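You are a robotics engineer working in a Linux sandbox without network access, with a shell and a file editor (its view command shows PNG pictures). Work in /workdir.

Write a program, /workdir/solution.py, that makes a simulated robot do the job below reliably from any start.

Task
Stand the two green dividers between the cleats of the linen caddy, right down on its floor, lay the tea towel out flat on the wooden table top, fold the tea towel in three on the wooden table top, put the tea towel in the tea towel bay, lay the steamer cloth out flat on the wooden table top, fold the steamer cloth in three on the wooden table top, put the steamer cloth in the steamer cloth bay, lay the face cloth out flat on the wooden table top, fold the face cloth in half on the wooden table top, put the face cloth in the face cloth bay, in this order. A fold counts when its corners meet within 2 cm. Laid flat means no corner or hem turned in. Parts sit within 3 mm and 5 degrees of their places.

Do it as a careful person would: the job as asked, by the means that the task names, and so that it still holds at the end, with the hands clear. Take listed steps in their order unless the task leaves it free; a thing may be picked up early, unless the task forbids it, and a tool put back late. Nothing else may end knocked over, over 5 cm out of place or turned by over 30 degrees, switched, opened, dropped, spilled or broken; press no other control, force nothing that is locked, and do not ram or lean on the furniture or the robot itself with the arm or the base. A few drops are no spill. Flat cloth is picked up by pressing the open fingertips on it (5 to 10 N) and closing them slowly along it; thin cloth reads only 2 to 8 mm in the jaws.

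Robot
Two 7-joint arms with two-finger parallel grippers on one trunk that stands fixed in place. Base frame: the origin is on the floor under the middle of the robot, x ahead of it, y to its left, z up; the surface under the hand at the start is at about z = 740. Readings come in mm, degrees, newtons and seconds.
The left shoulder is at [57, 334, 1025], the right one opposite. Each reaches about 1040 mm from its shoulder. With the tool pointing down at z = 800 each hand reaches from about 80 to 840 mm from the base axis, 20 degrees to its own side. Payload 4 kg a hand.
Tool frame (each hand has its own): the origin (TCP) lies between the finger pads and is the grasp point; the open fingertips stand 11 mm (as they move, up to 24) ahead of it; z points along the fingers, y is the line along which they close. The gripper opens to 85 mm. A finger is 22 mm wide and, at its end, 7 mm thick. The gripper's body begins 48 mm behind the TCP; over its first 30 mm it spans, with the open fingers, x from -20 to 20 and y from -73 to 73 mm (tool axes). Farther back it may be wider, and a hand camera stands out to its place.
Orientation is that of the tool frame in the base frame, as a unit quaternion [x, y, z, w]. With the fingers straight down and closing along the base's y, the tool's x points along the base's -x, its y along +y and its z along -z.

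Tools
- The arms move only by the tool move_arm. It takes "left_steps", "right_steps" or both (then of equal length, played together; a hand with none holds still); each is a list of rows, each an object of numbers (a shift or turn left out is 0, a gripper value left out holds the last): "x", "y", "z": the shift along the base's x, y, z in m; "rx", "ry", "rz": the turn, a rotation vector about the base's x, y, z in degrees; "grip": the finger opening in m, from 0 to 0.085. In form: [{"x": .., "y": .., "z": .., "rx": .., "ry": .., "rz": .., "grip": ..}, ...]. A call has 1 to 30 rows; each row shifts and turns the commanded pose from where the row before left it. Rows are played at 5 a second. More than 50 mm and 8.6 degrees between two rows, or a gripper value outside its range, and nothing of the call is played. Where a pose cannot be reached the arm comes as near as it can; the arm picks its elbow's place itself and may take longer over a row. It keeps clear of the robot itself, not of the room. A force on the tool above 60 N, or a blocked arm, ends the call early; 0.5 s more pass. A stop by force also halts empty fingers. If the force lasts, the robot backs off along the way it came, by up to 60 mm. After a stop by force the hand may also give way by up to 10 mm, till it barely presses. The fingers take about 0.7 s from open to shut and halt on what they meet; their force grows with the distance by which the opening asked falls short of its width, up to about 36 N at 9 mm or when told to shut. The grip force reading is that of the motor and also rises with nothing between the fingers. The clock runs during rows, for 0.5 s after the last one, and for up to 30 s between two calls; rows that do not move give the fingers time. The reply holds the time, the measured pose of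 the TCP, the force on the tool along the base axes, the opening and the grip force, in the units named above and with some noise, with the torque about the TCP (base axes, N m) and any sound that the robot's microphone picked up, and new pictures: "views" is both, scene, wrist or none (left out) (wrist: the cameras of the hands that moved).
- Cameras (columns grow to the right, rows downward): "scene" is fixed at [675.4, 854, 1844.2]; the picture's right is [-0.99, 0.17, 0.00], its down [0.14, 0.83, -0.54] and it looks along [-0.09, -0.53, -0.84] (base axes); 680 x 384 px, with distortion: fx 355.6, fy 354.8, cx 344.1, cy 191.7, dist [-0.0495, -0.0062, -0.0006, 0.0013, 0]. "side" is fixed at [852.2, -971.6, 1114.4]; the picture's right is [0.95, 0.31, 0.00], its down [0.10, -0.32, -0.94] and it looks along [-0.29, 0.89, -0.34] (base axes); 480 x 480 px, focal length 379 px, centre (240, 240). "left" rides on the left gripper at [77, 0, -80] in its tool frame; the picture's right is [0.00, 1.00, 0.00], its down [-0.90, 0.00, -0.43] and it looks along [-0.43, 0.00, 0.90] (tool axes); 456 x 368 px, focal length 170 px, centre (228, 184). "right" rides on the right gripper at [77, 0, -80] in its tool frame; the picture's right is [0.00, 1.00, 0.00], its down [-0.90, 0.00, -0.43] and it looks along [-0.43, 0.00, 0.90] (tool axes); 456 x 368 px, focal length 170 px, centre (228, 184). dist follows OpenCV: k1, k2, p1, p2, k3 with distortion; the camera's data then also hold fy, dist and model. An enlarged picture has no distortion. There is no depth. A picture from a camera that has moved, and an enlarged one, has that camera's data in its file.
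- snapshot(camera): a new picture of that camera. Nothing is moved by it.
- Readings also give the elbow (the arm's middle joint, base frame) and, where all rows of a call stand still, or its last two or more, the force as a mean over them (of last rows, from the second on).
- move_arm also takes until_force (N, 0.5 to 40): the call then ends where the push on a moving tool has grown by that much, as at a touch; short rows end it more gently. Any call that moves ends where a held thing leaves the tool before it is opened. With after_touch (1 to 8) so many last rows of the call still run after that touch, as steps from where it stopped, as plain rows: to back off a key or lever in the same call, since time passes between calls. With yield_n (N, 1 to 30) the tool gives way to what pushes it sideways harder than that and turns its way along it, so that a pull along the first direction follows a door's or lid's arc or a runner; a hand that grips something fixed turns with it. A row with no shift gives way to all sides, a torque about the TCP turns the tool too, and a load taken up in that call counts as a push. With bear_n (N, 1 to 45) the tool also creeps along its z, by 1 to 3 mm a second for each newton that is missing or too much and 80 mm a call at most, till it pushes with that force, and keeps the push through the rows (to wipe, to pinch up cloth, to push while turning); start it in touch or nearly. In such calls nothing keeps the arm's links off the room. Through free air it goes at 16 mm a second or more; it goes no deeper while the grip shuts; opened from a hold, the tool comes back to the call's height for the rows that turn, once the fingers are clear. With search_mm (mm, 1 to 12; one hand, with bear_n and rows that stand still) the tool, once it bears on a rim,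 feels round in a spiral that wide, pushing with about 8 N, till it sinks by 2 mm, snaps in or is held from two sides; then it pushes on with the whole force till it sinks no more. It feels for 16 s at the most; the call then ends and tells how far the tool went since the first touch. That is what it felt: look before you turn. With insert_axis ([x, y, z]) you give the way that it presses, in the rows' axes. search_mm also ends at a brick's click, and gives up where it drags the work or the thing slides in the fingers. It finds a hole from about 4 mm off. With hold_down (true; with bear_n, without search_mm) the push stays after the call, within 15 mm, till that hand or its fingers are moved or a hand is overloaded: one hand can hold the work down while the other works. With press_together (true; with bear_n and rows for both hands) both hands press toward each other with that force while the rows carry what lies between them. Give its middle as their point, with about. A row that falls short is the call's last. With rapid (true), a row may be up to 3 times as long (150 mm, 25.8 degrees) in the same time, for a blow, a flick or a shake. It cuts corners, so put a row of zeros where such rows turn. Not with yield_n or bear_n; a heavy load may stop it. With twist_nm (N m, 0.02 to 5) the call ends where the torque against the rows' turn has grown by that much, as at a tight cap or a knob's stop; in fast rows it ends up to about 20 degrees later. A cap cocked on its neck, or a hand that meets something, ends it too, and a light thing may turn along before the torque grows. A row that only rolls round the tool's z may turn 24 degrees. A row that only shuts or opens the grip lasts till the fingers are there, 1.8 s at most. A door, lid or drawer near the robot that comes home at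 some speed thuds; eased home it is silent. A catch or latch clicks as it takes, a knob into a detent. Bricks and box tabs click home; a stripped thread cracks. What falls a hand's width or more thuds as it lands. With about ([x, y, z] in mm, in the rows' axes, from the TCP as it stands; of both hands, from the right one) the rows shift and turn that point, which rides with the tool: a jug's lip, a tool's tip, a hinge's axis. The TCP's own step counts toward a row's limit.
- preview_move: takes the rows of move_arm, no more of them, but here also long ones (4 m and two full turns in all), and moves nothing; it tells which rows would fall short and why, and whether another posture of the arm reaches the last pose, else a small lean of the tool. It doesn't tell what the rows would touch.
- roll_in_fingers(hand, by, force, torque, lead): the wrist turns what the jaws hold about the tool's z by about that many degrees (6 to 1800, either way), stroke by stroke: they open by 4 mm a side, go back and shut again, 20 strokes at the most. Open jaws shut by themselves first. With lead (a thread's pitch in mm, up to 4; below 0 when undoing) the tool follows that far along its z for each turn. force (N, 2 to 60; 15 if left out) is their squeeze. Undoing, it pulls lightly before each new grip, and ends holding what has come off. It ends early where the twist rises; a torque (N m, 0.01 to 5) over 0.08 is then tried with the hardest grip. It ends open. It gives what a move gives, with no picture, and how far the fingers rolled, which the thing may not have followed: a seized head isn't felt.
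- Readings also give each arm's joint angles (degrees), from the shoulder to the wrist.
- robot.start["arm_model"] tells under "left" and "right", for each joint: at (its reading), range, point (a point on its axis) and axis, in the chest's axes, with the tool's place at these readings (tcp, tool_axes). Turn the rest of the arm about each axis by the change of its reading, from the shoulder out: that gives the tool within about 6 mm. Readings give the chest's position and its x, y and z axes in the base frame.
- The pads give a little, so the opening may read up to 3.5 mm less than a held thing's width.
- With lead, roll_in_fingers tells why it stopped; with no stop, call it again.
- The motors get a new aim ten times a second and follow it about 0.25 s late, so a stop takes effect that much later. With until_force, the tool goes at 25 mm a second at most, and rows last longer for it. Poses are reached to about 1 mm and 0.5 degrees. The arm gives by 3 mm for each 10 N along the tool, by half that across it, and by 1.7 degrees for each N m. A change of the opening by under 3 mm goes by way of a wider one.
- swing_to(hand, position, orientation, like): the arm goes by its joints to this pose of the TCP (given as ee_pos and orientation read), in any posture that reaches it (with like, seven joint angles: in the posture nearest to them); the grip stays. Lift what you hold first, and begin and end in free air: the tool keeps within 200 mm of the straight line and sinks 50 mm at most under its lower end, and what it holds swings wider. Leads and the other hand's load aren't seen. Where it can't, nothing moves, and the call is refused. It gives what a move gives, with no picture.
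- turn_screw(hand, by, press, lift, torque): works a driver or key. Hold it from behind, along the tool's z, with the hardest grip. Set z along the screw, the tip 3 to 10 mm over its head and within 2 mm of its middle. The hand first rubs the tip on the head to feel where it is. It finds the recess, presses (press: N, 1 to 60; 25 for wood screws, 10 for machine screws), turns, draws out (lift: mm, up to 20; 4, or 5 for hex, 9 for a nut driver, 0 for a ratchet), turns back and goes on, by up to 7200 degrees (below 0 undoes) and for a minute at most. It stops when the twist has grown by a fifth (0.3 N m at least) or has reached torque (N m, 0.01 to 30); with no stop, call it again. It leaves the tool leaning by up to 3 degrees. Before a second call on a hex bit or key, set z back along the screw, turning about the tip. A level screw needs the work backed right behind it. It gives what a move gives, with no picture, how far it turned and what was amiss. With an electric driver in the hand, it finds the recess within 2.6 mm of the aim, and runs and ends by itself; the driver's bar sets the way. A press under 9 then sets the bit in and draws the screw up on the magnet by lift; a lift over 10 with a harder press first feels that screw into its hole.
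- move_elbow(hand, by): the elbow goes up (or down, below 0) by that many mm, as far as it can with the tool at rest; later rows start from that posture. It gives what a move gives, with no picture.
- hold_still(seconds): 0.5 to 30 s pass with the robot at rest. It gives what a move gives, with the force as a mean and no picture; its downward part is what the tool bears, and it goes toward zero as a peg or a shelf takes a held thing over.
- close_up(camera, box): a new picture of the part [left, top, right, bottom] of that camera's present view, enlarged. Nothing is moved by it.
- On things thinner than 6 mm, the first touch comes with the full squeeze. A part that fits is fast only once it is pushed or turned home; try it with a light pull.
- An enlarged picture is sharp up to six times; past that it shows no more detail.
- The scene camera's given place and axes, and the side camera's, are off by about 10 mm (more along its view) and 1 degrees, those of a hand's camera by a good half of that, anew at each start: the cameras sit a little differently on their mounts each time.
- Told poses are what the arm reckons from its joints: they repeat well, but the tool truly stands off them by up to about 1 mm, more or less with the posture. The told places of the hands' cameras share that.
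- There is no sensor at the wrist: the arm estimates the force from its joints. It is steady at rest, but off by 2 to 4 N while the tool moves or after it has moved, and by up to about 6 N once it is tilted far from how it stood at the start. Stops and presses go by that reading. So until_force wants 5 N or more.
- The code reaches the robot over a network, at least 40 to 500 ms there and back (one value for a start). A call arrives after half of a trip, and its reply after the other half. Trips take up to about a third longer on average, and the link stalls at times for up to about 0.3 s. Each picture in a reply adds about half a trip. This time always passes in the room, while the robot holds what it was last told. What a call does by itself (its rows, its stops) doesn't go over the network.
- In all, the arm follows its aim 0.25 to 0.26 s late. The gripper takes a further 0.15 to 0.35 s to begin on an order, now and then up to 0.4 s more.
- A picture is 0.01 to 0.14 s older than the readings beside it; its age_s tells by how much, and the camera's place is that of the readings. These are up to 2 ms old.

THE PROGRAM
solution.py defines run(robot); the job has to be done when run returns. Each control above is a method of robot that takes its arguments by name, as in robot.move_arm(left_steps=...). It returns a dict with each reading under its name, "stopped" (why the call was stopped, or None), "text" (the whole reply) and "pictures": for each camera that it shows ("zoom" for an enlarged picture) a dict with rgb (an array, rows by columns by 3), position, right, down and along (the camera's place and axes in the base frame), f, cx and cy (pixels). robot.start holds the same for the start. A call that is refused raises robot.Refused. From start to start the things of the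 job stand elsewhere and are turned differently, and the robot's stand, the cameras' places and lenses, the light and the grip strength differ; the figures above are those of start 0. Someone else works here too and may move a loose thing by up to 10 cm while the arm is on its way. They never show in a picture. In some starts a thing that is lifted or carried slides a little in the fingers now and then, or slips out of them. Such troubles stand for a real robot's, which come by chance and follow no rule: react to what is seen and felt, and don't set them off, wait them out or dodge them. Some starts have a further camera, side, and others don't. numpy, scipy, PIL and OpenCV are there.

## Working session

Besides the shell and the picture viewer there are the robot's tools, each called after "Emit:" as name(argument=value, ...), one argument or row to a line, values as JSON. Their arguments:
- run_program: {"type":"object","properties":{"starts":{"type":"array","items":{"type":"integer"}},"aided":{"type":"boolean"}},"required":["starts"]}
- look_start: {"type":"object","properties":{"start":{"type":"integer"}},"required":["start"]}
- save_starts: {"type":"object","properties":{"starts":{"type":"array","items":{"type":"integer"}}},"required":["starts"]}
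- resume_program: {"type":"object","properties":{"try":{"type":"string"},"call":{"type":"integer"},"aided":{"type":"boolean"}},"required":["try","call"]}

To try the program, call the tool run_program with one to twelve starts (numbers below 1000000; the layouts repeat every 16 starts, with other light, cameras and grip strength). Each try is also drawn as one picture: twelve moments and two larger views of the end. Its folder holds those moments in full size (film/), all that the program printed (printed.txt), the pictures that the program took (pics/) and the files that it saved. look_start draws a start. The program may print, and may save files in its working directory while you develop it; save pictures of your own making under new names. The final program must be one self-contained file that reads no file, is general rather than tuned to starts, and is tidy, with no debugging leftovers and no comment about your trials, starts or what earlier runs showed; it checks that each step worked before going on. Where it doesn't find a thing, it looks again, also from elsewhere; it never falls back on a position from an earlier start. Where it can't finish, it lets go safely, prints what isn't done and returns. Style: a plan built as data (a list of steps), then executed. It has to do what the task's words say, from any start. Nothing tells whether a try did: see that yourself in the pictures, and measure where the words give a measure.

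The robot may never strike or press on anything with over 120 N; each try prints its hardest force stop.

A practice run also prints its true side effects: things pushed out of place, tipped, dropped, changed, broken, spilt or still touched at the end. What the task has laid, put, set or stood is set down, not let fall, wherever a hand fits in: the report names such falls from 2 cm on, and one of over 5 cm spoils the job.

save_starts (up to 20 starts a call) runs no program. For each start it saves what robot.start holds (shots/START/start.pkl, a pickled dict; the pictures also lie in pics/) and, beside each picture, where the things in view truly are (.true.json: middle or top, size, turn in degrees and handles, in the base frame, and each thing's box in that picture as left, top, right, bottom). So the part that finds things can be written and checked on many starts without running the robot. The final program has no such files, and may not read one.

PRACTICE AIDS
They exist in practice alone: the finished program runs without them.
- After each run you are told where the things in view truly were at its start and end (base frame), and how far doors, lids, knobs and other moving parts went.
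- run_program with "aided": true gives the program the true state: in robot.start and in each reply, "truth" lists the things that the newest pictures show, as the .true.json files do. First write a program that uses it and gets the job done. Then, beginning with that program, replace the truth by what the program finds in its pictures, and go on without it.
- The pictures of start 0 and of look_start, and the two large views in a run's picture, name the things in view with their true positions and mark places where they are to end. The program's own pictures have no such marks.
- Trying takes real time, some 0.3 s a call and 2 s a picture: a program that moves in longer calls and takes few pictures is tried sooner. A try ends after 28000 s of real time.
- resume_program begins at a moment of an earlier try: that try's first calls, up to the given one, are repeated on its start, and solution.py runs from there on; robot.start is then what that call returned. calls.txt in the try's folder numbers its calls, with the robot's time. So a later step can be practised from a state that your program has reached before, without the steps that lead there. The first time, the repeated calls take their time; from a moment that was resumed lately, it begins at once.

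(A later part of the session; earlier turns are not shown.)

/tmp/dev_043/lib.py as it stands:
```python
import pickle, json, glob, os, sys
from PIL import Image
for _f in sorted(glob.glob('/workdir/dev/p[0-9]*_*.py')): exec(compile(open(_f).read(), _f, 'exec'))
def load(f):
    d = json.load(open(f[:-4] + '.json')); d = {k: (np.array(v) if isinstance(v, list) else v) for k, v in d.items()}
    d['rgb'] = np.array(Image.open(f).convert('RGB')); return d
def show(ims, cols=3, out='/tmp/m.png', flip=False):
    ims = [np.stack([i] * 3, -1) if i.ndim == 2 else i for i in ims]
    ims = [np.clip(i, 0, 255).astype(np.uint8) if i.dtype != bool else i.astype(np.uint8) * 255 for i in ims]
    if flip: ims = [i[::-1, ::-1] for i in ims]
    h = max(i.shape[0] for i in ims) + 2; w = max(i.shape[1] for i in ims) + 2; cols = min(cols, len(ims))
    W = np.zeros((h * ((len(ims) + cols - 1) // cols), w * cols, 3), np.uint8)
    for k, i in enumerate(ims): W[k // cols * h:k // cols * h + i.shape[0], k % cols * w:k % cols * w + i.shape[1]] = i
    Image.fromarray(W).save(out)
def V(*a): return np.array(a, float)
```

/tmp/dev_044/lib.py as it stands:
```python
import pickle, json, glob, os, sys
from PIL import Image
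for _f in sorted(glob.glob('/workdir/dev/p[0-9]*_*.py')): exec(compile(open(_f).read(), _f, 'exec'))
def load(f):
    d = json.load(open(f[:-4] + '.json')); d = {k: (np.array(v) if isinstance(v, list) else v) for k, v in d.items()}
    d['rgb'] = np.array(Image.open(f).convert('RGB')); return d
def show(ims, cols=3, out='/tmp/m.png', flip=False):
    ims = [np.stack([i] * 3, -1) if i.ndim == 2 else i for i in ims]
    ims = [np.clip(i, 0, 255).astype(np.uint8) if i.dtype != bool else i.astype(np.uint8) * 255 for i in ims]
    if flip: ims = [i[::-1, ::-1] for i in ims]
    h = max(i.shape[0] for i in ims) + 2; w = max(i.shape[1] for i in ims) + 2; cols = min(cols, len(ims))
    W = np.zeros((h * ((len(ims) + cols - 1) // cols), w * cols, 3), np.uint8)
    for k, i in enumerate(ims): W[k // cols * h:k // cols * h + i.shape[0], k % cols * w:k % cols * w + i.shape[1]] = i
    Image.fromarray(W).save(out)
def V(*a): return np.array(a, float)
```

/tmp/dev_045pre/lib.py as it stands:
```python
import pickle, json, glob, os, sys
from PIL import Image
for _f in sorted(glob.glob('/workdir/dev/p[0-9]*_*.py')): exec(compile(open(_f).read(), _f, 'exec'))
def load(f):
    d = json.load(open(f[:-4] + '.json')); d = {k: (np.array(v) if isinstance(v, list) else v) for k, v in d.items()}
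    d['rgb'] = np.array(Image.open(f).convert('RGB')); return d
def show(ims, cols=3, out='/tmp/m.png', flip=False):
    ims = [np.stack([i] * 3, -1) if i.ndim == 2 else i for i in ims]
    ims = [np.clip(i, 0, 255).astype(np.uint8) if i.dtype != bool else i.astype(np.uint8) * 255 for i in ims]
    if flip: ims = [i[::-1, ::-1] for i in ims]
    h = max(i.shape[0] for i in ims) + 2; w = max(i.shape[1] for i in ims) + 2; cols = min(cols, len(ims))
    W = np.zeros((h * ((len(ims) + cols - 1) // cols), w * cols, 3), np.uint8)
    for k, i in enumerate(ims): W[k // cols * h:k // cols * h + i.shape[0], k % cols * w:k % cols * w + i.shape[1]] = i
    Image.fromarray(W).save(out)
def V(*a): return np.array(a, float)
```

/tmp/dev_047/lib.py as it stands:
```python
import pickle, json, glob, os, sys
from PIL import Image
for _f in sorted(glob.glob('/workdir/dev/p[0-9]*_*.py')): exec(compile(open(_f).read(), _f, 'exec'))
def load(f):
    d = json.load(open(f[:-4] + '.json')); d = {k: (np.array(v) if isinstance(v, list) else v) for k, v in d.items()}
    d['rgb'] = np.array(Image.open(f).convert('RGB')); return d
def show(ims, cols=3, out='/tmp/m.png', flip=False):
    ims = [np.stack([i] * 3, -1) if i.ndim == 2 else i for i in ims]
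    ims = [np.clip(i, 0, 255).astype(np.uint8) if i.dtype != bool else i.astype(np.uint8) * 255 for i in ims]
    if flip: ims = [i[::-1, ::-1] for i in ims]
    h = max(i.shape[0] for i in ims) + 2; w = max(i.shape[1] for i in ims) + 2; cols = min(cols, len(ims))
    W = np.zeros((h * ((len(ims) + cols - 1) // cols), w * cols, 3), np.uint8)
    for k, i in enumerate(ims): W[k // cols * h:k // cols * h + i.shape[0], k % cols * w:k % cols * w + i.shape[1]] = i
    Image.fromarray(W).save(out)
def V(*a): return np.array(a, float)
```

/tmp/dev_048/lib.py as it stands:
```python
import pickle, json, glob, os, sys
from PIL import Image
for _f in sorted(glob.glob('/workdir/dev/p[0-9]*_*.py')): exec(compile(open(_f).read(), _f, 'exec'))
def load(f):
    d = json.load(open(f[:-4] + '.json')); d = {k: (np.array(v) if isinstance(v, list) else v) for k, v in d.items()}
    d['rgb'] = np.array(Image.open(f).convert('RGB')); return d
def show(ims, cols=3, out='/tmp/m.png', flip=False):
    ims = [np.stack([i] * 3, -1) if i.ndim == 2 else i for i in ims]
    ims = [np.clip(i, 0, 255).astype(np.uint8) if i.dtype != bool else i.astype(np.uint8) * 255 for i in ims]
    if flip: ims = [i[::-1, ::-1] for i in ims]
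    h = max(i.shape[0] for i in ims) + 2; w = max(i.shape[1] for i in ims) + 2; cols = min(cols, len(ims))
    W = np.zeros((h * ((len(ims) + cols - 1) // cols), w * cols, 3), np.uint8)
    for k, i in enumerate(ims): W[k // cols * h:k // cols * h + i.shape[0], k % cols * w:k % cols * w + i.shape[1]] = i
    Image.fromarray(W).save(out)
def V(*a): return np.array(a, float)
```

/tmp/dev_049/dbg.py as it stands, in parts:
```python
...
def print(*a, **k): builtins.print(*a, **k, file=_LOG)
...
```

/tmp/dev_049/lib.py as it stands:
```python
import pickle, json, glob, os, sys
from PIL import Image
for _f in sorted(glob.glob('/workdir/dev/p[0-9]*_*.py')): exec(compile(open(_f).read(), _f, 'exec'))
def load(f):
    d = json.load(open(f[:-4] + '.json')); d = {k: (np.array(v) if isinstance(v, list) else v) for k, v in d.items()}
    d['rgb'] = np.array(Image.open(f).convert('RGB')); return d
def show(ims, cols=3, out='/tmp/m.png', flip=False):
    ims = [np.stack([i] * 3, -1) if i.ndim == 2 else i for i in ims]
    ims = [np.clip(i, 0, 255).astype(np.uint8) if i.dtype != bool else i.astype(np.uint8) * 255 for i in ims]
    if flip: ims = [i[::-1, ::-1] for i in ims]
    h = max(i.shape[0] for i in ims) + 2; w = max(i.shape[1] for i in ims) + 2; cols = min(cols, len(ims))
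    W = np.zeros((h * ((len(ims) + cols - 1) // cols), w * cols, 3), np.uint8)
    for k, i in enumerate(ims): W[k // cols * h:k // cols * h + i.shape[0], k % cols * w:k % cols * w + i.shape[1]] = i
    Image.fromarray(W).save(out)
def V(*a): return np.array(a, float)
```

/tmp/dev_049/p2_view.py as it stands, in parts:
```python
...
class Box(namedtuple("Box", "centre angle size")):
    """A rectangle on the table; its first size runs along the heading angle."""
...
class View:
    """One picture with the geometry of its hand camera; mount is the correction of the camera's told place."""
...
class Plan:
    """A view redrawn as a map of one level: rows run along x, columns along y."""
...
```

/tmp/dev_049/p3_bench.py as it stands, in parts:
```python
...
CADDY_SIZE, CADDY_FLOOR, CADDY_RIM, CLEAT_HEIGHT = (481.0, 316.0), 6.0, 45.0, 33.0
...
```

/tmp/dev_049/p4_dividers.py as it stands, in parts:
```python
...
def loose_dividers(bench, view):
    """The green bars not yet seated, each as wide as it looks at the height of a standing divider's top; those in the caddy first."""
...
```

```bash
cd /workdir; grep -h "TROUBLE" runs/050_start140/log.txt; for k in 141 142 143 144 145 146 147 148 149 150 151; do echo == $k; grep -h "TROUBLE\|DONE\|SLIP" runs/050_start$k/log.txt | cut -c1-110 | grep -v "DONE.*find the"; done; cat dev/p4_dividers.py
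```

```text
TROUBLE Trouble 109 stand a divider between the near cleats no loose divider is to be found standing
TROUBLE Trouble 141 stand a divider between the near cleats no loose divider is to be found standing
TROUBLE Trouble 173 stand a divider between the near cleats no loose divider is to be found standing
TROUBLE Trouble 205 stand a divider between the near cleats no loose divider is to be found standing
TROUBLE Trouble 238 stand a divider between the near cleats no loose divider is to be found standing
TROUBLE Trouble 270 stand a divider between the near cleats no loose divider is to be found standing
TROUBLE Trouble 302 stand a divider between the near cleats no loose divider is to be found standing
TROUBLE Trouble 334 stand a divider between the near cleats no loose divider is to be found standing
== 141
DONE 94 stand a divider between the far cleats
DONE 146 stand a divider between the near cleats
TROUBLE Trouble 179 lay the face cloth out flat the fingers missed the face cloth
TROUBLE Trouble 255 lay the face cloth out flat the fingers missed the face cloth
DONE 300 lay the face cloth out flat
DONE 333 fold the face cloth in half
SLIP face cloth [ 706. -283.] [0. 0.]
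DONE 388 put the face cloth in its bay
== 142
DONE 83 stand a divider between the far cleats
DONE 130 stand a divider between the near cleats
DONE 366 lay the face cloth out flat
DONE 394 fold the face cloth in half
SLIP face cloth [ 746. -335.] [11.  8.]
SLIP face cloth [ 760. -329.] [11.  8.]
SLIP face cloth [ 772. -325.] [10.  9.]
SLIP face cloth [ 787. -320.] [-1.  8.]
DONE 487 put the face cloth in its bay
== 143
DONE 76 stand a divider between the far cleats
TROUBLE Trouble 102 stand a divider between the near cleats the divider did not go down between the cleats
DONE 199 stand a divider between the near cleats
TROUBLE Trouble 386 lay the face cloth out flat the fingers missed the face cloth
TROUBLE Trouble 419 lay the face cloth out flat the fingers missed the face cloth
== 144
DONE 98 stand a divider between the far cleats
DONE 151 stand a divider between the near cleats
DONE 269 lay the face cloth out flat
DONE 308 fold the face cloth in half
SLIP face cloth [ 752. -331.] [0. 0.]
DONE 364 put the face cloth in its bay
== 145
DONE 89 stand a divider between the far cleats
DONE 141 stand a divider between the near cleats
TROUBLE Trouble 283 lay the face cloth out flat the fingers missed the face cloth
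DONE 328 lay the face cloth out flat
DONE 358 fold the face cloth in half
SLIP face cloth [ 692. -193.] [16.  7.]
SLIP face cloth [ 711. -187.] [16.  9.]
SLIP face cloth [ 736. -179.] [-1.  8.]
DONE 443 put the face cloth in its bay
== 146
DONE 76 stand a divider between the far cleats
DONE 115 stand a divider between the near cleats
TROUBLE Trouble 207 lay the face cloth out flat the fingers missed the face cloth
DONE 244 lay the face cloth out flat
DONE 269 fold the face cloth in half
SLIP face cloth [ 656. -229.] [0. 0.]
DONE 315 put the face cloth in its bay
== 147
DONE 77 stand a divider between the far cleats
DONE 122 stand a divider between the near cleats
DONE 290 lay the face cloth out flat
TROUBLE Undone 316 fold the face cloth in half the corners of the face cloth do not meet
== 148
DONE 86 stand a divider between the far cleats
DONE 132 stand a divider between the near cleats
TROUBLE Trouble 157 lay the face cloth out flat the fingers missed the face cloth
TROUBLE Trouble 249 lay the face cloth out flat the fingers missed the face cloth
TROUBLE Trouble 350 lay the face cloth out flat the fingers missed the face cloth
DONE 418 lay the face cloth out flat
== 149
DONE 83 stand a divider between the far cleats
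TROUBLE Trouble 128 stand a divider between the near cleats the divider did not go down between the cleats
DONE 176 stand a divider between the near cleats
DONE 284 lay the face cloth out flat
DONE 313 fold the face cloth in half
SLIP face cloth [ 702. -289.] [11.  0.]
DONE 374 put the face cloth in its bay
== 150
DONE 82 stand a divider between the far cleats
DONE 124 stand a divider between the near cleats
TROUBLE Trouble 181 lay the face cloth out flat the fingers missed the face cloth
DONE 218 lay the face cloth out flat
TROUBLE Undone 242 fold the face cloth in half the corners of the face cloth do not meet
TROUBLE Trouble 298 lay the face cloth out flat the fingers missed the face cloth
TROUBLE Trouble 419 lay the face cloth out flat the fingers missed the face cloth
TROUBLE Trouble 449 lay the face cloth out flat the fingers missed the face cloth
== 151
DONE 91 stand a divider between the far cleats
DONE 138 stand a divider between the near cleats
TROUBLE Trouble 237 lay the face cloth out flat the fingers missed the face cloth
TROUBLE Trouble 270 lay the face cloth out flat the fingers missed the face cloth
DONE 352 lay the face cloth out flat
DONE 379 fold the face cloth in half
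SLIP face cloth [ 756. -335.] [27. 18.]
SLIP face cloth [ 767. -180.] [ 5. 16.]
SLIP face cloth [ 764. -161.] [14.  2.]
SLIP face cloth [ 774. -305.] [8. 0.]
TROUBLE Undone 465 put the face cloth in its bay the face cloth does not lie folded in its bay


# ---------------------------------------------------------------- dividers

def loose_dividers(bench, view):
    """The green bars not yet seated, each as wide as it looks at the height of a standing divider's top; those in the caddy first."""
    plan = Plan(view, (bench.low[0] - 60, bench.caddy.centre[1] - 240), bench.high, bench.z + DIVIDER_HEIGHT, 2.0)
    green = morph(plan.classes == GREEN, cv2.MORPH_OPEN, 1)
    for slot in bench.seated:
        foot = Box(bench.caddy.point((SLOTS[slot], 0)), bench.caddy.angle + 90, DIVIDER_TOP).corners(6)
        corners = [at(xy, bench.z + CADDY_FLOOR + height) for xy in foot for height in (0, DIVIDER_HEIGHT)]
        green &= ~plan.inside(cv2.convexHull(np.float32(view.on_level(view.pixels(corners), plan.z)))[:, 0])
    mask = green | morph(green, cv2.MORPH_DILATE, 5) & (plan.classes == GREY) & ~plan.inside(bench.caddy.corners(2))
    points, depths = plan.places(mask), cv2.distanceTransform(np.uint8(mask), cv2.DIST_L2, 5)[mask] * plan.cell
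    bars, weights = [], depths.copy()
    for _ in range(4):
        lines = []
        for angle in range(180):
            counts = np.histogram(points @ across(bearing(angle)), np.arange(-1501, 1502, 2), weights=weights)[0]
            counts = np.convolve(counts, [1, 2, 3, 3, 3, 2, 1], "same")
            lines.append((counts.max(), angle, 2 * counts.argmax() - 1500))
        strength, angle, offset = max(lines)
        line = Box(offset * across(bearing(angle)), angle, DIVIDER_TOP)
        along, aside = line.local(points).T
        filled = np.histogram(along[np.abs(aside) < 5], np.arange(-1502, 1503, 4))[0] > 2
        score = np.convolve(filled, np.r_[[-2] * 3, 0, [1] * 73, 0, [-2] * 3], "same")
        if score.max() > 25 and strength > 1200:
            middle = line.point((4 * np.median(np.flatnonzero(score == score.max())) - 1500, 0))
            bars.append(Box(middle, angle, (DIVIDER_TOP[0], 2 * np.percentile(depths[np.abs(aside) < 5], 75))))
        weights[np.abs(aside) < 25] = 0
    return sorted(bars, key=lambda bar: not is_in_caddy(bench, bar))


def is_in_caddy(bench, bar):
    return bool(bench.caddy.holds(bar.point([(-110, 0), (0, 0), (110, 0)]), -4).any())


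def misalignment(bar, other):
    return abs(bar.local(other.centre)[1]) + 2 * abs(wrap(bar.angle - other.angle, 180))


def upper_face(bench, bar, size, height):
    """A face of this size at this height, measured exactly from right over the bar; None if the bar shows no such face."""
    z, frame = bench.z + height, bar.corners(25)
    plan = Plan(bench.view("right", np.insert(frame, 2, z, 1)), frame.min(0), frame.max(0), z, 0.6)
    greenness = np.log((plan.rgb[..., 1] + 4.0) / (plan.rgb[..., 0] + 4.0))
    face, shares = plan.fit(greenness, bar._replace(size=size), [(np.zeros(2), size)], (14, 5, 3))
    return face if shares.min() > 0.5 else None


def spot_divider(bench):
    """Bring the right camera straight over a loose divider that stands and give its top; a fallen one is righted first."""
    lookouts = [Box(bench.caddy.point(p), 0.0, DIVIDER_TOP) for p in ((-30, 235), (-30, 380), (-30, 60), (120, 330))]
    bars, fallen = loose_dividers(bench, bench.view("right")), []
    for _ in range(14):
        if not bars and not lookouts:
            break
        aim = bars[0] if bars else lookouts.pop(0)
        aim = aim._replace(angle=15 + wrap(aim.angle - 15, 180))
        bench.travel({"right": bench.camera_over("right", aim.point((50, 0)), 305 if bars else 420, aim.angle, 12)})
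        bars = sorted(loose_dividers(bench, bench.view("right")), key=lambda bar: misalignment(aim, bar))
        if not bars or misalignment(aim, bars[0]) > 12 or length(aim.centre - bars[0].centre) > 30:
            continue
        bar = bars.pop(0)
        bar = bar._replace(angle=aim.angle + wrap(bar.angle - aim.angle, 180))
        if is_in_caddy(bench, bar):
            bars = [lift_out(bench, bar)]
        elif bar.size[1] < 22:
            if top := upper_face(bench, bar, DIVIDER_TOP, DIVIDER_HEIGHT):
                return top
            bars.append(bar)
        elif not bars or any(misalignment(bar, other) < 20 for other in fallen):
            if not stand_up(bench, bar):
                draw_clear(bench, bar)
            bars = [bar]
        else:
            fallen.append(bar)
            bars.append(bar)
    raise Trouble("no loose divider is to be found standing")


def divider_grasp(bench, hand, tips, angle):
    """The hand's pose on a divider, and the one rolled just enough to be in reach; the divider follows that roll."""
    for roll, pitch in sorted(itertools.product(range(-12, 13, 4), range(-32, 33, 4)), key=lambda lean: 8 * abs(lean[0]) + abs(lean[1])):
        rot = tool(angle, pitch)
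        level = Pose(tips + 11 * abs(math.sin(math.radians(pitch))) * UP - TIP * rot.apply(UP), rot)
        grasp = pivoted(level, tips, at(bearing(angle), 0), roll)
        if bench.arms.slack(hand, grasp) > 0 and bench.clear(grasp):
            return level, grasp
    raise Trouble("the divider is out of reach")


def shut_on(arms, hand, grasp, *widths):
    """Go down over a divider and grip it; tells whether it reads one of these widths, and lets go if not."""
    opening, above = arms.grip[hand], arms.aim[hand]
    if arms.move({hand: grasp}, 25, until_force=7):
        arms.settle(hand, grasp)
        arms.move({hand: [Pose(grip=0.0), Pose()]})
    if any(abs(arms.opening(hand) - width) < 4 for width in widths):
        return True
    arms.go({hand: [Pose(grip=opening), above]})
    return False


def draw_clear(bench, bar):
    """Press on a divider that leaves no room for the fingers, and draw it away from the caddy's walls."""
    way, inside = across(bearing(bar.angle)), bench.caddy.holds(bar.centre, -10)
    way *= math.copysign(1, way @ (bar.centre - bench.caddy.centre)) * (-1 if inside else 1)
    touch, _ = divider_grasp(bench, "right", at(bar.centre + way * (bar.size[1] / 2 - 9), bench.z + 4), bar.angle)
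    bench.travel({"right": raised(touch, 70, 0.0)})
    if not bench.arms.move({"right": touch}, 25, until_force=7):
        bench.arms.move({"right": shifted(bench.arms.aim["right"], at(45 * way, 0))}, 30, bear_n=6)
    bench.arms.go({"right": raised(bench.arms.aim["right"], 70)})


def set_aside(bench, rot, angle):
    """Set a held divider down on a bare stretch of table and give its place; it points along this angle with the hand turned so."""
    arms, rot = bench.arms, Rotation.from_euler("z", bench.caddy.angle - angle, degrees=True) * rot
    bench.travel({"left": bench.camera_over("left", bench.caddy.point((0, 440)), 450)})
    plan = Plan(bench.view("left"), bench.low, bench.high, bench.z, 3.0)
    bench.travel({"left": bench.rest("left")})
    options = []
    for aside, along in itertools.product(range(220, 440, 20), (-40, -100, 20)):
        spot = Box(bench.caddy.point((along, aside)), bench.caddy.angle, DIVIDER_TOP)
        pose = Pose(at(spot.centre, bench.z) - TIP * rot.apply(UP), rot)
        bare = (plan.inside(spot.corners(40)) & (plan.classes == WOOD)).sum() * plan.cell ** 2 / np.prod(DIVIDER_TOP + 80)
        options.append((min(100 * bare, 99) + min(arms.slack("right", raised(pose, 100)), 0), spot, pose))
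    _, spot, pose = max(options, key=lambda option: option[0])
    arms.go({"right": [raised(pose, 100), raised(pose, 45)]}, 200)
    arms.move({"right": raised(pose, -3)}, 25, until_force=9)
    arms.go({"right": [Pose(grip=arms.opening("right") + 18), raised(arms.aim["right"], 70)]})
    return spot


def lift_out(bench, bar):
    """Feel for a divider that has fallen into the caddy and take it back to the table; gives where it is then."""
    arms = bench.arms
    floor, _ = divider_grasp(bench, "right", at(bar.centre, bench.z + CADDY_FLOOR), bar.angle)
    bench.travel({"right": raised(floor, 95, 0.0)})
    arms.move({"right": floor}, 25, until_force=6)
    height = arms.aim["right"].pos[2] - floor.pos[2]
    arms.go({"right": [raised(floor, height + 25), Pose(grip=min(bar.size[1] + 20, 64.0))]})
    if not shut_on(arms, "right", raised(floor, max(height - 14, 1)), DIVIDER_TOP[1], DIVIDER_HEIGHT):
        draw_clear(bench, bar)
        return bar
    arms.go({"right": raised(floor, height + 85)}, 100)
    return set_aside(bench, floor.rot, bar.angle)


def stand_up(bench, bar):
    """Hand a divider that lies flat from the right hand to the left, each leaning halfway, and stand it where it lay."""
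    arms, thickness = bench.arms, DIVIDER_TOP[1]
    face = upper_face(bench, bar, np.array([DIVIDER_TOP[0], DIVIDER_HEIGHT]), thickness)
    if not (face and all(bench.on_table(face.point((40, side * 38)), 3) for side in (-1, 1))):
        return False
    lying, _ = divider_grasp(bench, "right", at(face.point((40, 0)), bench.z + 1), face.angle)
    standing, _ = divider_grasp(bench, "left", at(face.point((-65, 0)), bench.z + 24), face.angle)
    bench.travel({"right": raised(lying, 25, 57.0)})
    if not shut_on(arms, "right", lying, DIVIDER_HEIGHT):
        return False

    def aloft(pose, height, roll):
        middle = at(face.centre, bench.z + height / 2)
        pose = pivoted(pivoted(pose, middle, UP, -face.angle), middle, (1, 0, 0), roll)
        return shifted(pose, at((500, face.centre[1] + 40), bench.z + 110) - middle)

    giving, taking = aloft(lying, thickness, 45), aloft(standing, DIVIDER_HEIGHT, -45)
    backed = {hand: shifted(pose, -45 * pose.rot.apply(UP)) for hand, pose in (("right", giving), ("left", taking))}
    arms.go({"right": [raised(lying, 70), giving]}, 150)
    arms.go({"left": bench.approach("left", backed["left"]._replace(grip=30.0), bench.z + 200)[1:]})
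    if not shut_on(arms, "left", taking, thickness):
        arms.go({"left": bench.rest("left")})
        arms.go({"right": [raised(lying, 70), raised(lying, 15)]}, 150)
        raise Trouble("the left hand missed the divider")
    arms.go({"right": [Pose(grip=62.0), Pose(), backed["right"], bench.rest("right")]}, 150)
    arms.go({"left": [raised(standing, 70), raised(standing, 15)]}, 150)
    arms.move({"left": raised(standing, -4)}, 25, until_force=8)
    arms.go({"left": [Pose(grip=30.0), raised(standing, 70)]})
    bench.travel({"left": bench.rest("left")})
    return True


def pick_divider(bench):
    """Grip a loose divider by its middle; gives its top as it stood and the hand's two poses on it."""
    top = spot_divider(bench)
    level, grasp = divider_grasp(bench, "right", at(top.centre, bench.z + 24), top.angle)
    if bench.caddy.holds(top.centre, 36):
        grasp = shifted(grasp, at(2.5 * across(bearing(bench.caddy.angle)), 0))
    bench.travel({"right": raised(grasp, 32, 23.0)})
    bench.arms.settle("right", raised(grasp, 28))
    if green_share(bench.view("right"), [at(top.point((along, 0)), bench.z + DIVIDER_HEIGHT) for along in range(-90, 31, 5)]) < 0.6:
        raise Trouble("the divider has been moved")
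    if not shut_on(bench.arms, "right", grasp, DIVIDER_TOP[1]):
        raise Trouble("the fingers missed the divider")
    return top, level, grasp


def green_share(view, points):
    """How many of these points in space look green, as a share."""
    red, green, _ = cv2.remap(view.picture["rgb"], np.float32(view.pixels([points])), None, cv2.INTER_LINEAR)[0].T + 4.0
    return float(np.mean(green > 1.15 * red))


def way_into_slot(bench, seat, floor):
    """Poses that feel the held divider in, leaning so that an edge leads: one end to the wall, then its side to the cleats."""
    lengthwise, sideways = (at(bearing(bench.caddy.angle + turn), 0) for turn in (90, 0))
    options = []
    for side, lean in itertools.product((-1, 1), (20, 14)):
        leaning = pivoted(seat, floor + side * DIVIDER_TOP[1] / 2 * sideways, lengthwise, side * lean)
        slanted = pivoted(leaning, floor + DIVIDER_TOP[0] / 2 * lengthwise, sideways, -2.2)
        steps = [(slanted, -3, -3, 12), (slanted, -3, -3, 0), (slanted, 2, -3, 0), (leaning, 1.6, -3, 2), (leaning, 1.2, -3, -2.5),
                 (leaning, 1.2, 2, -2.5), (seat, 1.2, 1.6, -2.5), (seat, 1.2, 1.6, -8)]
        steps = [shifted(pose, along * lengthwise + side * aside * sideways + (CLEAT_HEIGHT + height) * UP) for pose, along, aside, height in steps]
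        options.append((min(bench.arms.slack("right", steps[0]), 10) + lean / 10, steps))
    return max(options, key=lambda option: option[0])[1]


def is_seated(bench, slot):
    """Whether a divider shows in this slot from wall to wall and, pressed on its top, proves to stand on the floor."""
    view, z = bench.search_caddy(LABELS), bench.z + CADDY_FLOOR + DIVIDER_HEIGHT
    for end in (-1, 1):
        if green_share(view, [at(bench.caddy.point((SLOTS[slot] + aside, end * along)), z) for along in range(70, 145, 6) for aside in (-2, 2)]) < 0.4:
            return False
    touch = bench.stance("right", at(bench.caddy.point((SLOTS[slot], 0)), z), bench.caddy.angle, 0.0, level=True)
    bench.travel({"right": raised(touch, 24, 0.0)})
    bench.arms.move({"right": raised(touch, -8)}, 25, until_force=10)
    height = bench.arms.measured("right").pos[2] - touch.pos[2]
    bench.arms.go({"right": raised(touch, 70)})
    if abs(height) < 2.5:
        bench.seated.add(slot)
    return slot in bench.seated


def seat_divider(bench, slot):
    """Stand a loose divider between a pair of cleats, down on the caddy's floor."""
    arms = bench.arms
    if is_seated(bench, slot):
        return
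    top, level, grasp = pick_divider(bench)
    turn = Rotation.from_euler("z", bench.caddy.angle + math.copysign(90, top.angle + 30) - top.angle, degrees=True)
    floor = at(bench.caddy.point((SLOTS[slot], 0)), bench.z + CADDY_FLOOR)
    seat = Pose(floor + turn.apply(level.pos - at(top.centre, bench.z)), turn * level.rot)
    entry, *way = way_into_slot(bench, seat, floor)
    if arms.move({"right": [raised(grasp, 62), raised(entry, 6), entry]}, 200):
        arms.settle("right", entry)
        if arms.move({"right": way[:5]}, 20, until_force=14) and arms.move({"right": way[5:]}, 20, until_force=14):
            arms.move({"right": raised(way[-1], 5 - CLEAT_HEIGHT)}, 20, until_force=14)
    seated = arms.measured("right").pos[2] < seat.pos[2] + 8 and arms.opening("right") > 8
    if not seated and arms.opening("right") > 8:
        upright = raised(way[-1], arms.aim["right"].pos[2] - way[-1].pos[2] + 1)
        arms.move({"right": [upright, raised(seat, 66)]}, 40)
        set_aside(bench, level.rot, top.angle)
    else:
        arms.go({"right": [Pose(grip=30.0), raised(arms.aim["right"], 70)]})
    if not (seated and is_seated(bench, slot)):
        raise Trouble("the divider did not go down between the cleats")
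```

View /workdir/runs/050_start140/film.png

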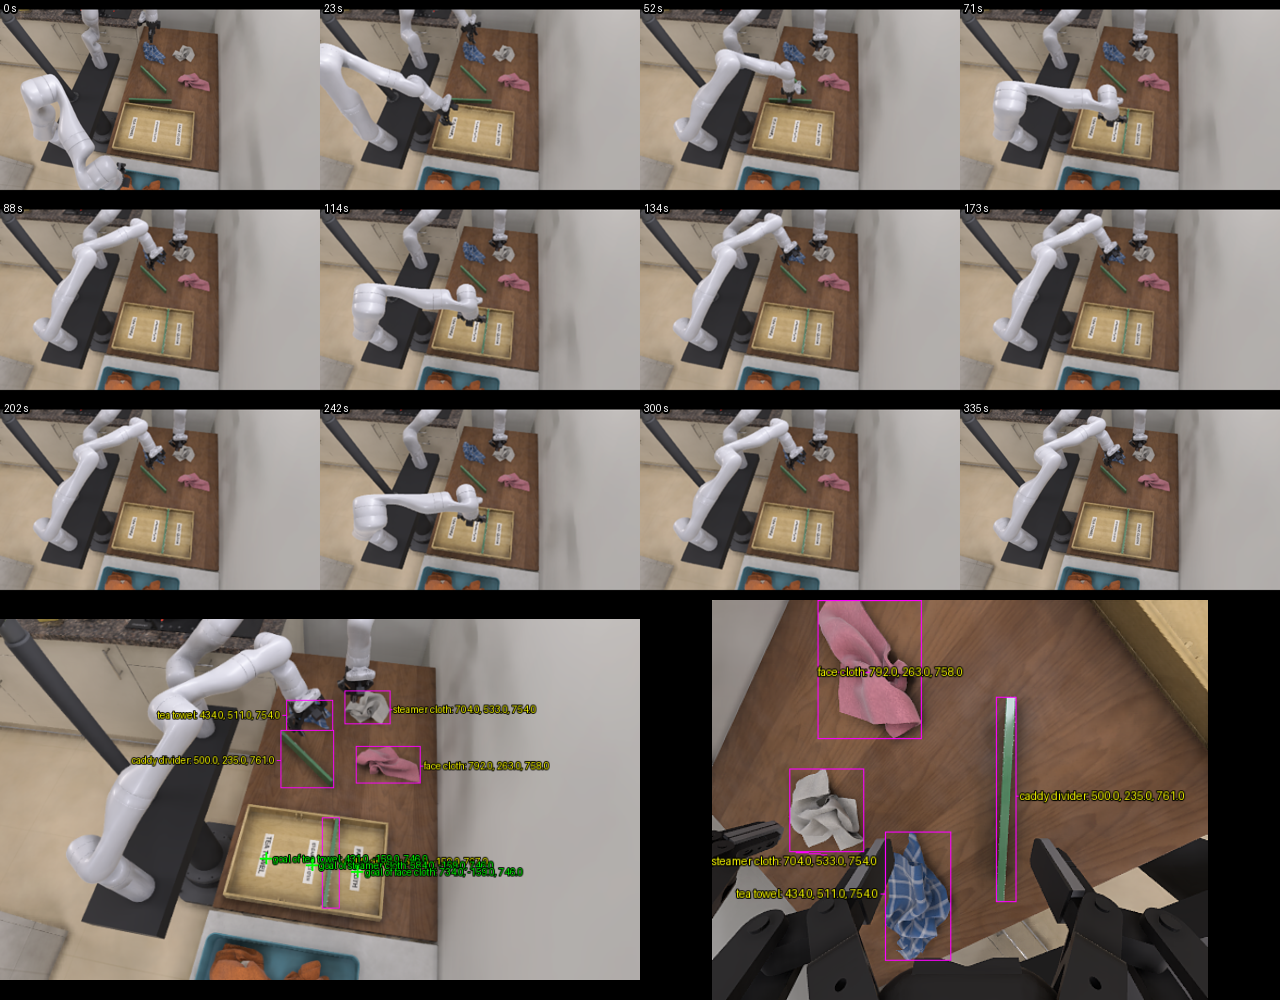

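```bash
cd /workdir; sed -n '/DONE 7\|DONE 8/,/TROUBLE/p' runs/050_start140/log.txt | cut -c1-170 | head -30; ls runs/050_start140/pics | grep png | sed -n '14,36p' | tr '\n' ' '; sed -n 1,60p dev/an5.py | cut -c1-220
```

```text
DONE 78 stand a divider between the far cleats
  #45 t=81.7 real=177 move_arm 14  R [580.1, -186.5, 989.3] F[-2.9, -2.2, 1.3] o85.1/0 j[3, 33, -14, 73, 0, 72, 76]
  #48 t=85.8 real=186 move_arm 14  R [542.3, 77.1, 1065.0] F[-1.6, -0.4, 1.0] o85.1/0 j[48, 40, 10, 47, 2, 84, -41]
  #50 t=88.5 real=191 move_arm 8  R [549.5, 222.3, 952.3] F[0.9, 0.2, 2.0] o85.1/0 j[60, 57, 20, 35, -3, 76, -93]
  #52 t=90.1 real=195 move_arm 4  R [506.7, 260.0, 952.4] F[0.6, -0.2, 1.7] o85.1/0 j[63, 59, 19, 30, -3, 80, -97]
  #55 t=92.0 real=200 move_arm 4  R [496.1, 283.8, 958.0] F[0.1, -2.5, 0.4] o85.1/0 j[68, 55, 22, 42, -4, 66, -100]
  #57 t=93.7 real=204 move_arm 4  R [542.0, 229.1, 951.9] F[-2.1, 1.4, 2.3] o85.1/0 j[61, 58, 21, 35, -5, 76, -93]
  #59 t=95.4 real=209 move_arm 4  R [510.9, 271.3, 956.4] F[0.4, -3.2, 1.6] o85.1/0 j[67, 54, 22, 43, -4, 65, -98]
  #61 t=97.0 real=212 move_arm 4  R [528.8, 241.3, 952.7] F[-3.0, -1.4, 1.6] o85.1/0 j[62, 58, 21, 33, -5, 77, -94]
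  #63 t=98.7 real=216 move_arm 4  R [505.1, 275.5, 956.8] F[-1.1, -0.5, 0.7] o85.1/0 j[67, 54, 22, 43, -4, 66, -99]
  #65 t=100.5 real=220 move_arm 4  R [548.7, 223.4, 952.6] F[0.3, 0.2, 1.0] o85.1/0 j[60, 58, 21, 34, -4, 76, -92]
  #67 t=102.2 real=224 move_arm 4  R [507.0, 261.2, 952.7] F[0.0, -1.8, 1.5] o85.1/0 j[64, 60, 21, 30, -4, 80, -97]
  #70 t=104.0 real=228 move_arm 4  R [494.8, 284.7, 957.7] F[0.0, -0.4, 2.2] o85.1/0 j[68, 55, 22, 42, -4, 66, -100]
  #72 t=105.7 real=232 move_arm 4  R [540.9, 231.1, 951.9] F[-1.2, -0.1, 2.8] o85.1/0 j[61, 58, 21, 34, -4, 76, -93]
  #74 t=107.4 real=236 move_arm 4  R [510.0, 271.7, 956.7] F[1.5, -1.9, 0.7] o85.1/0 j[66, 55, 22, 42, -3, 66, -99]
  #76 t=109.0 real=239 move_arm 4  R [528.9, 241.1, 952.8] F[-0.8, -0.3, 1.1] o85.1/0 j[62, 58, 21, 33, -4, 77, -94]
TROUBLE Trouble 109 stand a divider between the near cleats no loose divider is to be found standing
024_right.png 026_right.png 029_right.png 030_zoom.png 034_right.png 051_right.png 057_right.png 058_right.png 061_right.png 064_right.png 066_right.png 067_zoom.png 069_right.png 072_right.png 074_right.png 076_right.png 078_right.png 081_right.png 083_right.png 084_zoom.png 087_right.png 089_right.png 091_right.png exec(open('/workdir/dev/looks.py').read().split("if __name__")[0])
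exec(open('/workdir/dev/dbg.py').read().replace("open('log.txt'","open('/tmp/mocklog.txt'")); exec(open('/workdir/dev/mock.py').read())
def bench_for(d,k):
    m,robot,b=mock_bench(k%16); (b.low,b.high),b.caddy,b.z=d['table'],Box(*d['caddy']),d['z']
    return b
if __name__=='__main__':
  for f in sorted(glob.glob('/workdir/runs/043_start*/looks.pkl')):
    D=pickle.load(open(f,'rb')); k=int(f.split('start')[1].split('/')[0]); b=None
    for i,d in enumerate(D):
        if d['step']!='lay_flat' or not d['acts'] or 'tip' not in d.get('op',''): continue
        cl,s=shape_of(d); C=np.array(d['truth']['own_corners'])[:,:2]
        P=np.array([t.xy for t in s.tips]); dist=np.linalg.norm(C[:,None]-P,axis=-1); on=dist.min(1)<14; ix=dist.argmin(1)
        prs=[(ix[a],ix[(a+1)%4]) for a in range(4) if on[a] and on[(a+1)%4] and length(C[a]-C[(a+1)%4])>110]
        if not prs: continue
        b=b or bench_for(d,k); b.last_lay={cl:Lay(*d['lay'])} if d['lay'] else {}
        likely,roles=cornerness(b,cl,s); cand={frozenset(p[1:]):p for p in reversed(hem_candidates(s,cl,likely,roles))}
        out=[]
        for p in prs:
            c=cand.get(frozenset(p)); ch=length(P[p[0]]-P[p[1]])
            if c is None: out.append('chord %d lk %.2f %.2f nocand'%(ch,*likely[list(p)])); continue
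            holds,bite=corner_holds(b,cl,[s.tips[c[1]],s.tips[c[2]]])
            g=choose_grip(b,s,holds,bite,hang_routes(middle_of(holds,bite),across(unit(holds[1].xy-holds[0].xy)),hem_lays(b,cl,0.7*inset(cl))))
            out.append('chord %d hd %d score %.2f %s'%(ch,wrap(heading(holds[1].xy-holds[0].xy),180),c[0],'ok%d c%d'%(abs(g.fingers['left'].pitch),g.cost) if g else 'INFEASIBLE'))
        say(k,i,cl.name[:3],'%.2f'%d['truth']['lies_open'],' | '.join(out))
```

```bash
cd /workdir; cat > dev/an24.py <<'EOF'
exec(open('/workdir/dev/lib.py').read())
class B: low=V(314,-340); high=V(988,840); z=740.; caddy=Box(V(581,-159),0.,CADDY_SIZE); seated={'far'}
PAL=np.array([(150,90,40),(220,200,90),(0,200,0),(0,0,255),(255,100,160),(200,200,200),(0,0,0)],np.uint8)
ims=[]
fs=sorted(glob.glob('/workdir/runs/050_start140/pics/*_right.png')+glob.glob('/workdir/runs/050_start140/pics/*_zoom.png'))
for f in fs:
    n=int(os.path.basename(f)[:3])
    if not 57<n<85: continue
    v=View(load(f),np.zeros(6))
    if 'zoom' in f: ims.append(cv2.resize(v.picture['rgb'],(456,368))); print(n,'zoom',np.round(v.eye)); continue
    bars=loose_dividers(B,v)
    print(n,np.round(v.eye),[(np.round(b.centre).tolist(),b.angle,round(b.size[1])) for b in bars])
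    if n<75:
        p=Plan(v,(300,30),(700,430),783,2.); ims.append(cv2.resize(np.hstack([p.rgb,PAL[p.classes]]),None,fx=1.2,fy=1.2))
show(ims,4)
EOF
python3 dev/an24.py
```

```text
58 [ 580. -121. 1078.] []
61 [ 601.   76. 1158.] [([542.0, 199.0], 139, 14)]
64 [ 577.  169. 1044.] [([497.0, 236.0], 139, 14)]
66 [ 536.  205. 1043.] [([481.0, 252.0], 139, 14)]
67 zoom [ 536.  205. 1043.]
69 [ 519.  220. 1044.] [([531.0, 206.0], 139, 14)]
72 [ 570.  175. 1043.] [([494.0, 239.0], 139, 14)]
74 [ 533.  208. 1043.] [([518.0, 218.0], 139, 14)]
76 [ 558.  186. 1044.] [([490.0, 244.0], 139, 14)]
78 [ 527.  212. 1044.] [([537.0, 202.0], 140, 14)]
81 [ 577.  169. 1044.] [([497.0, 236.0], 139, 14)]
83 [ 536.  206. 1043.] [([481.0, 252.0], 139, 14)]
84 zoom [ 536.  206. 1043.]
```

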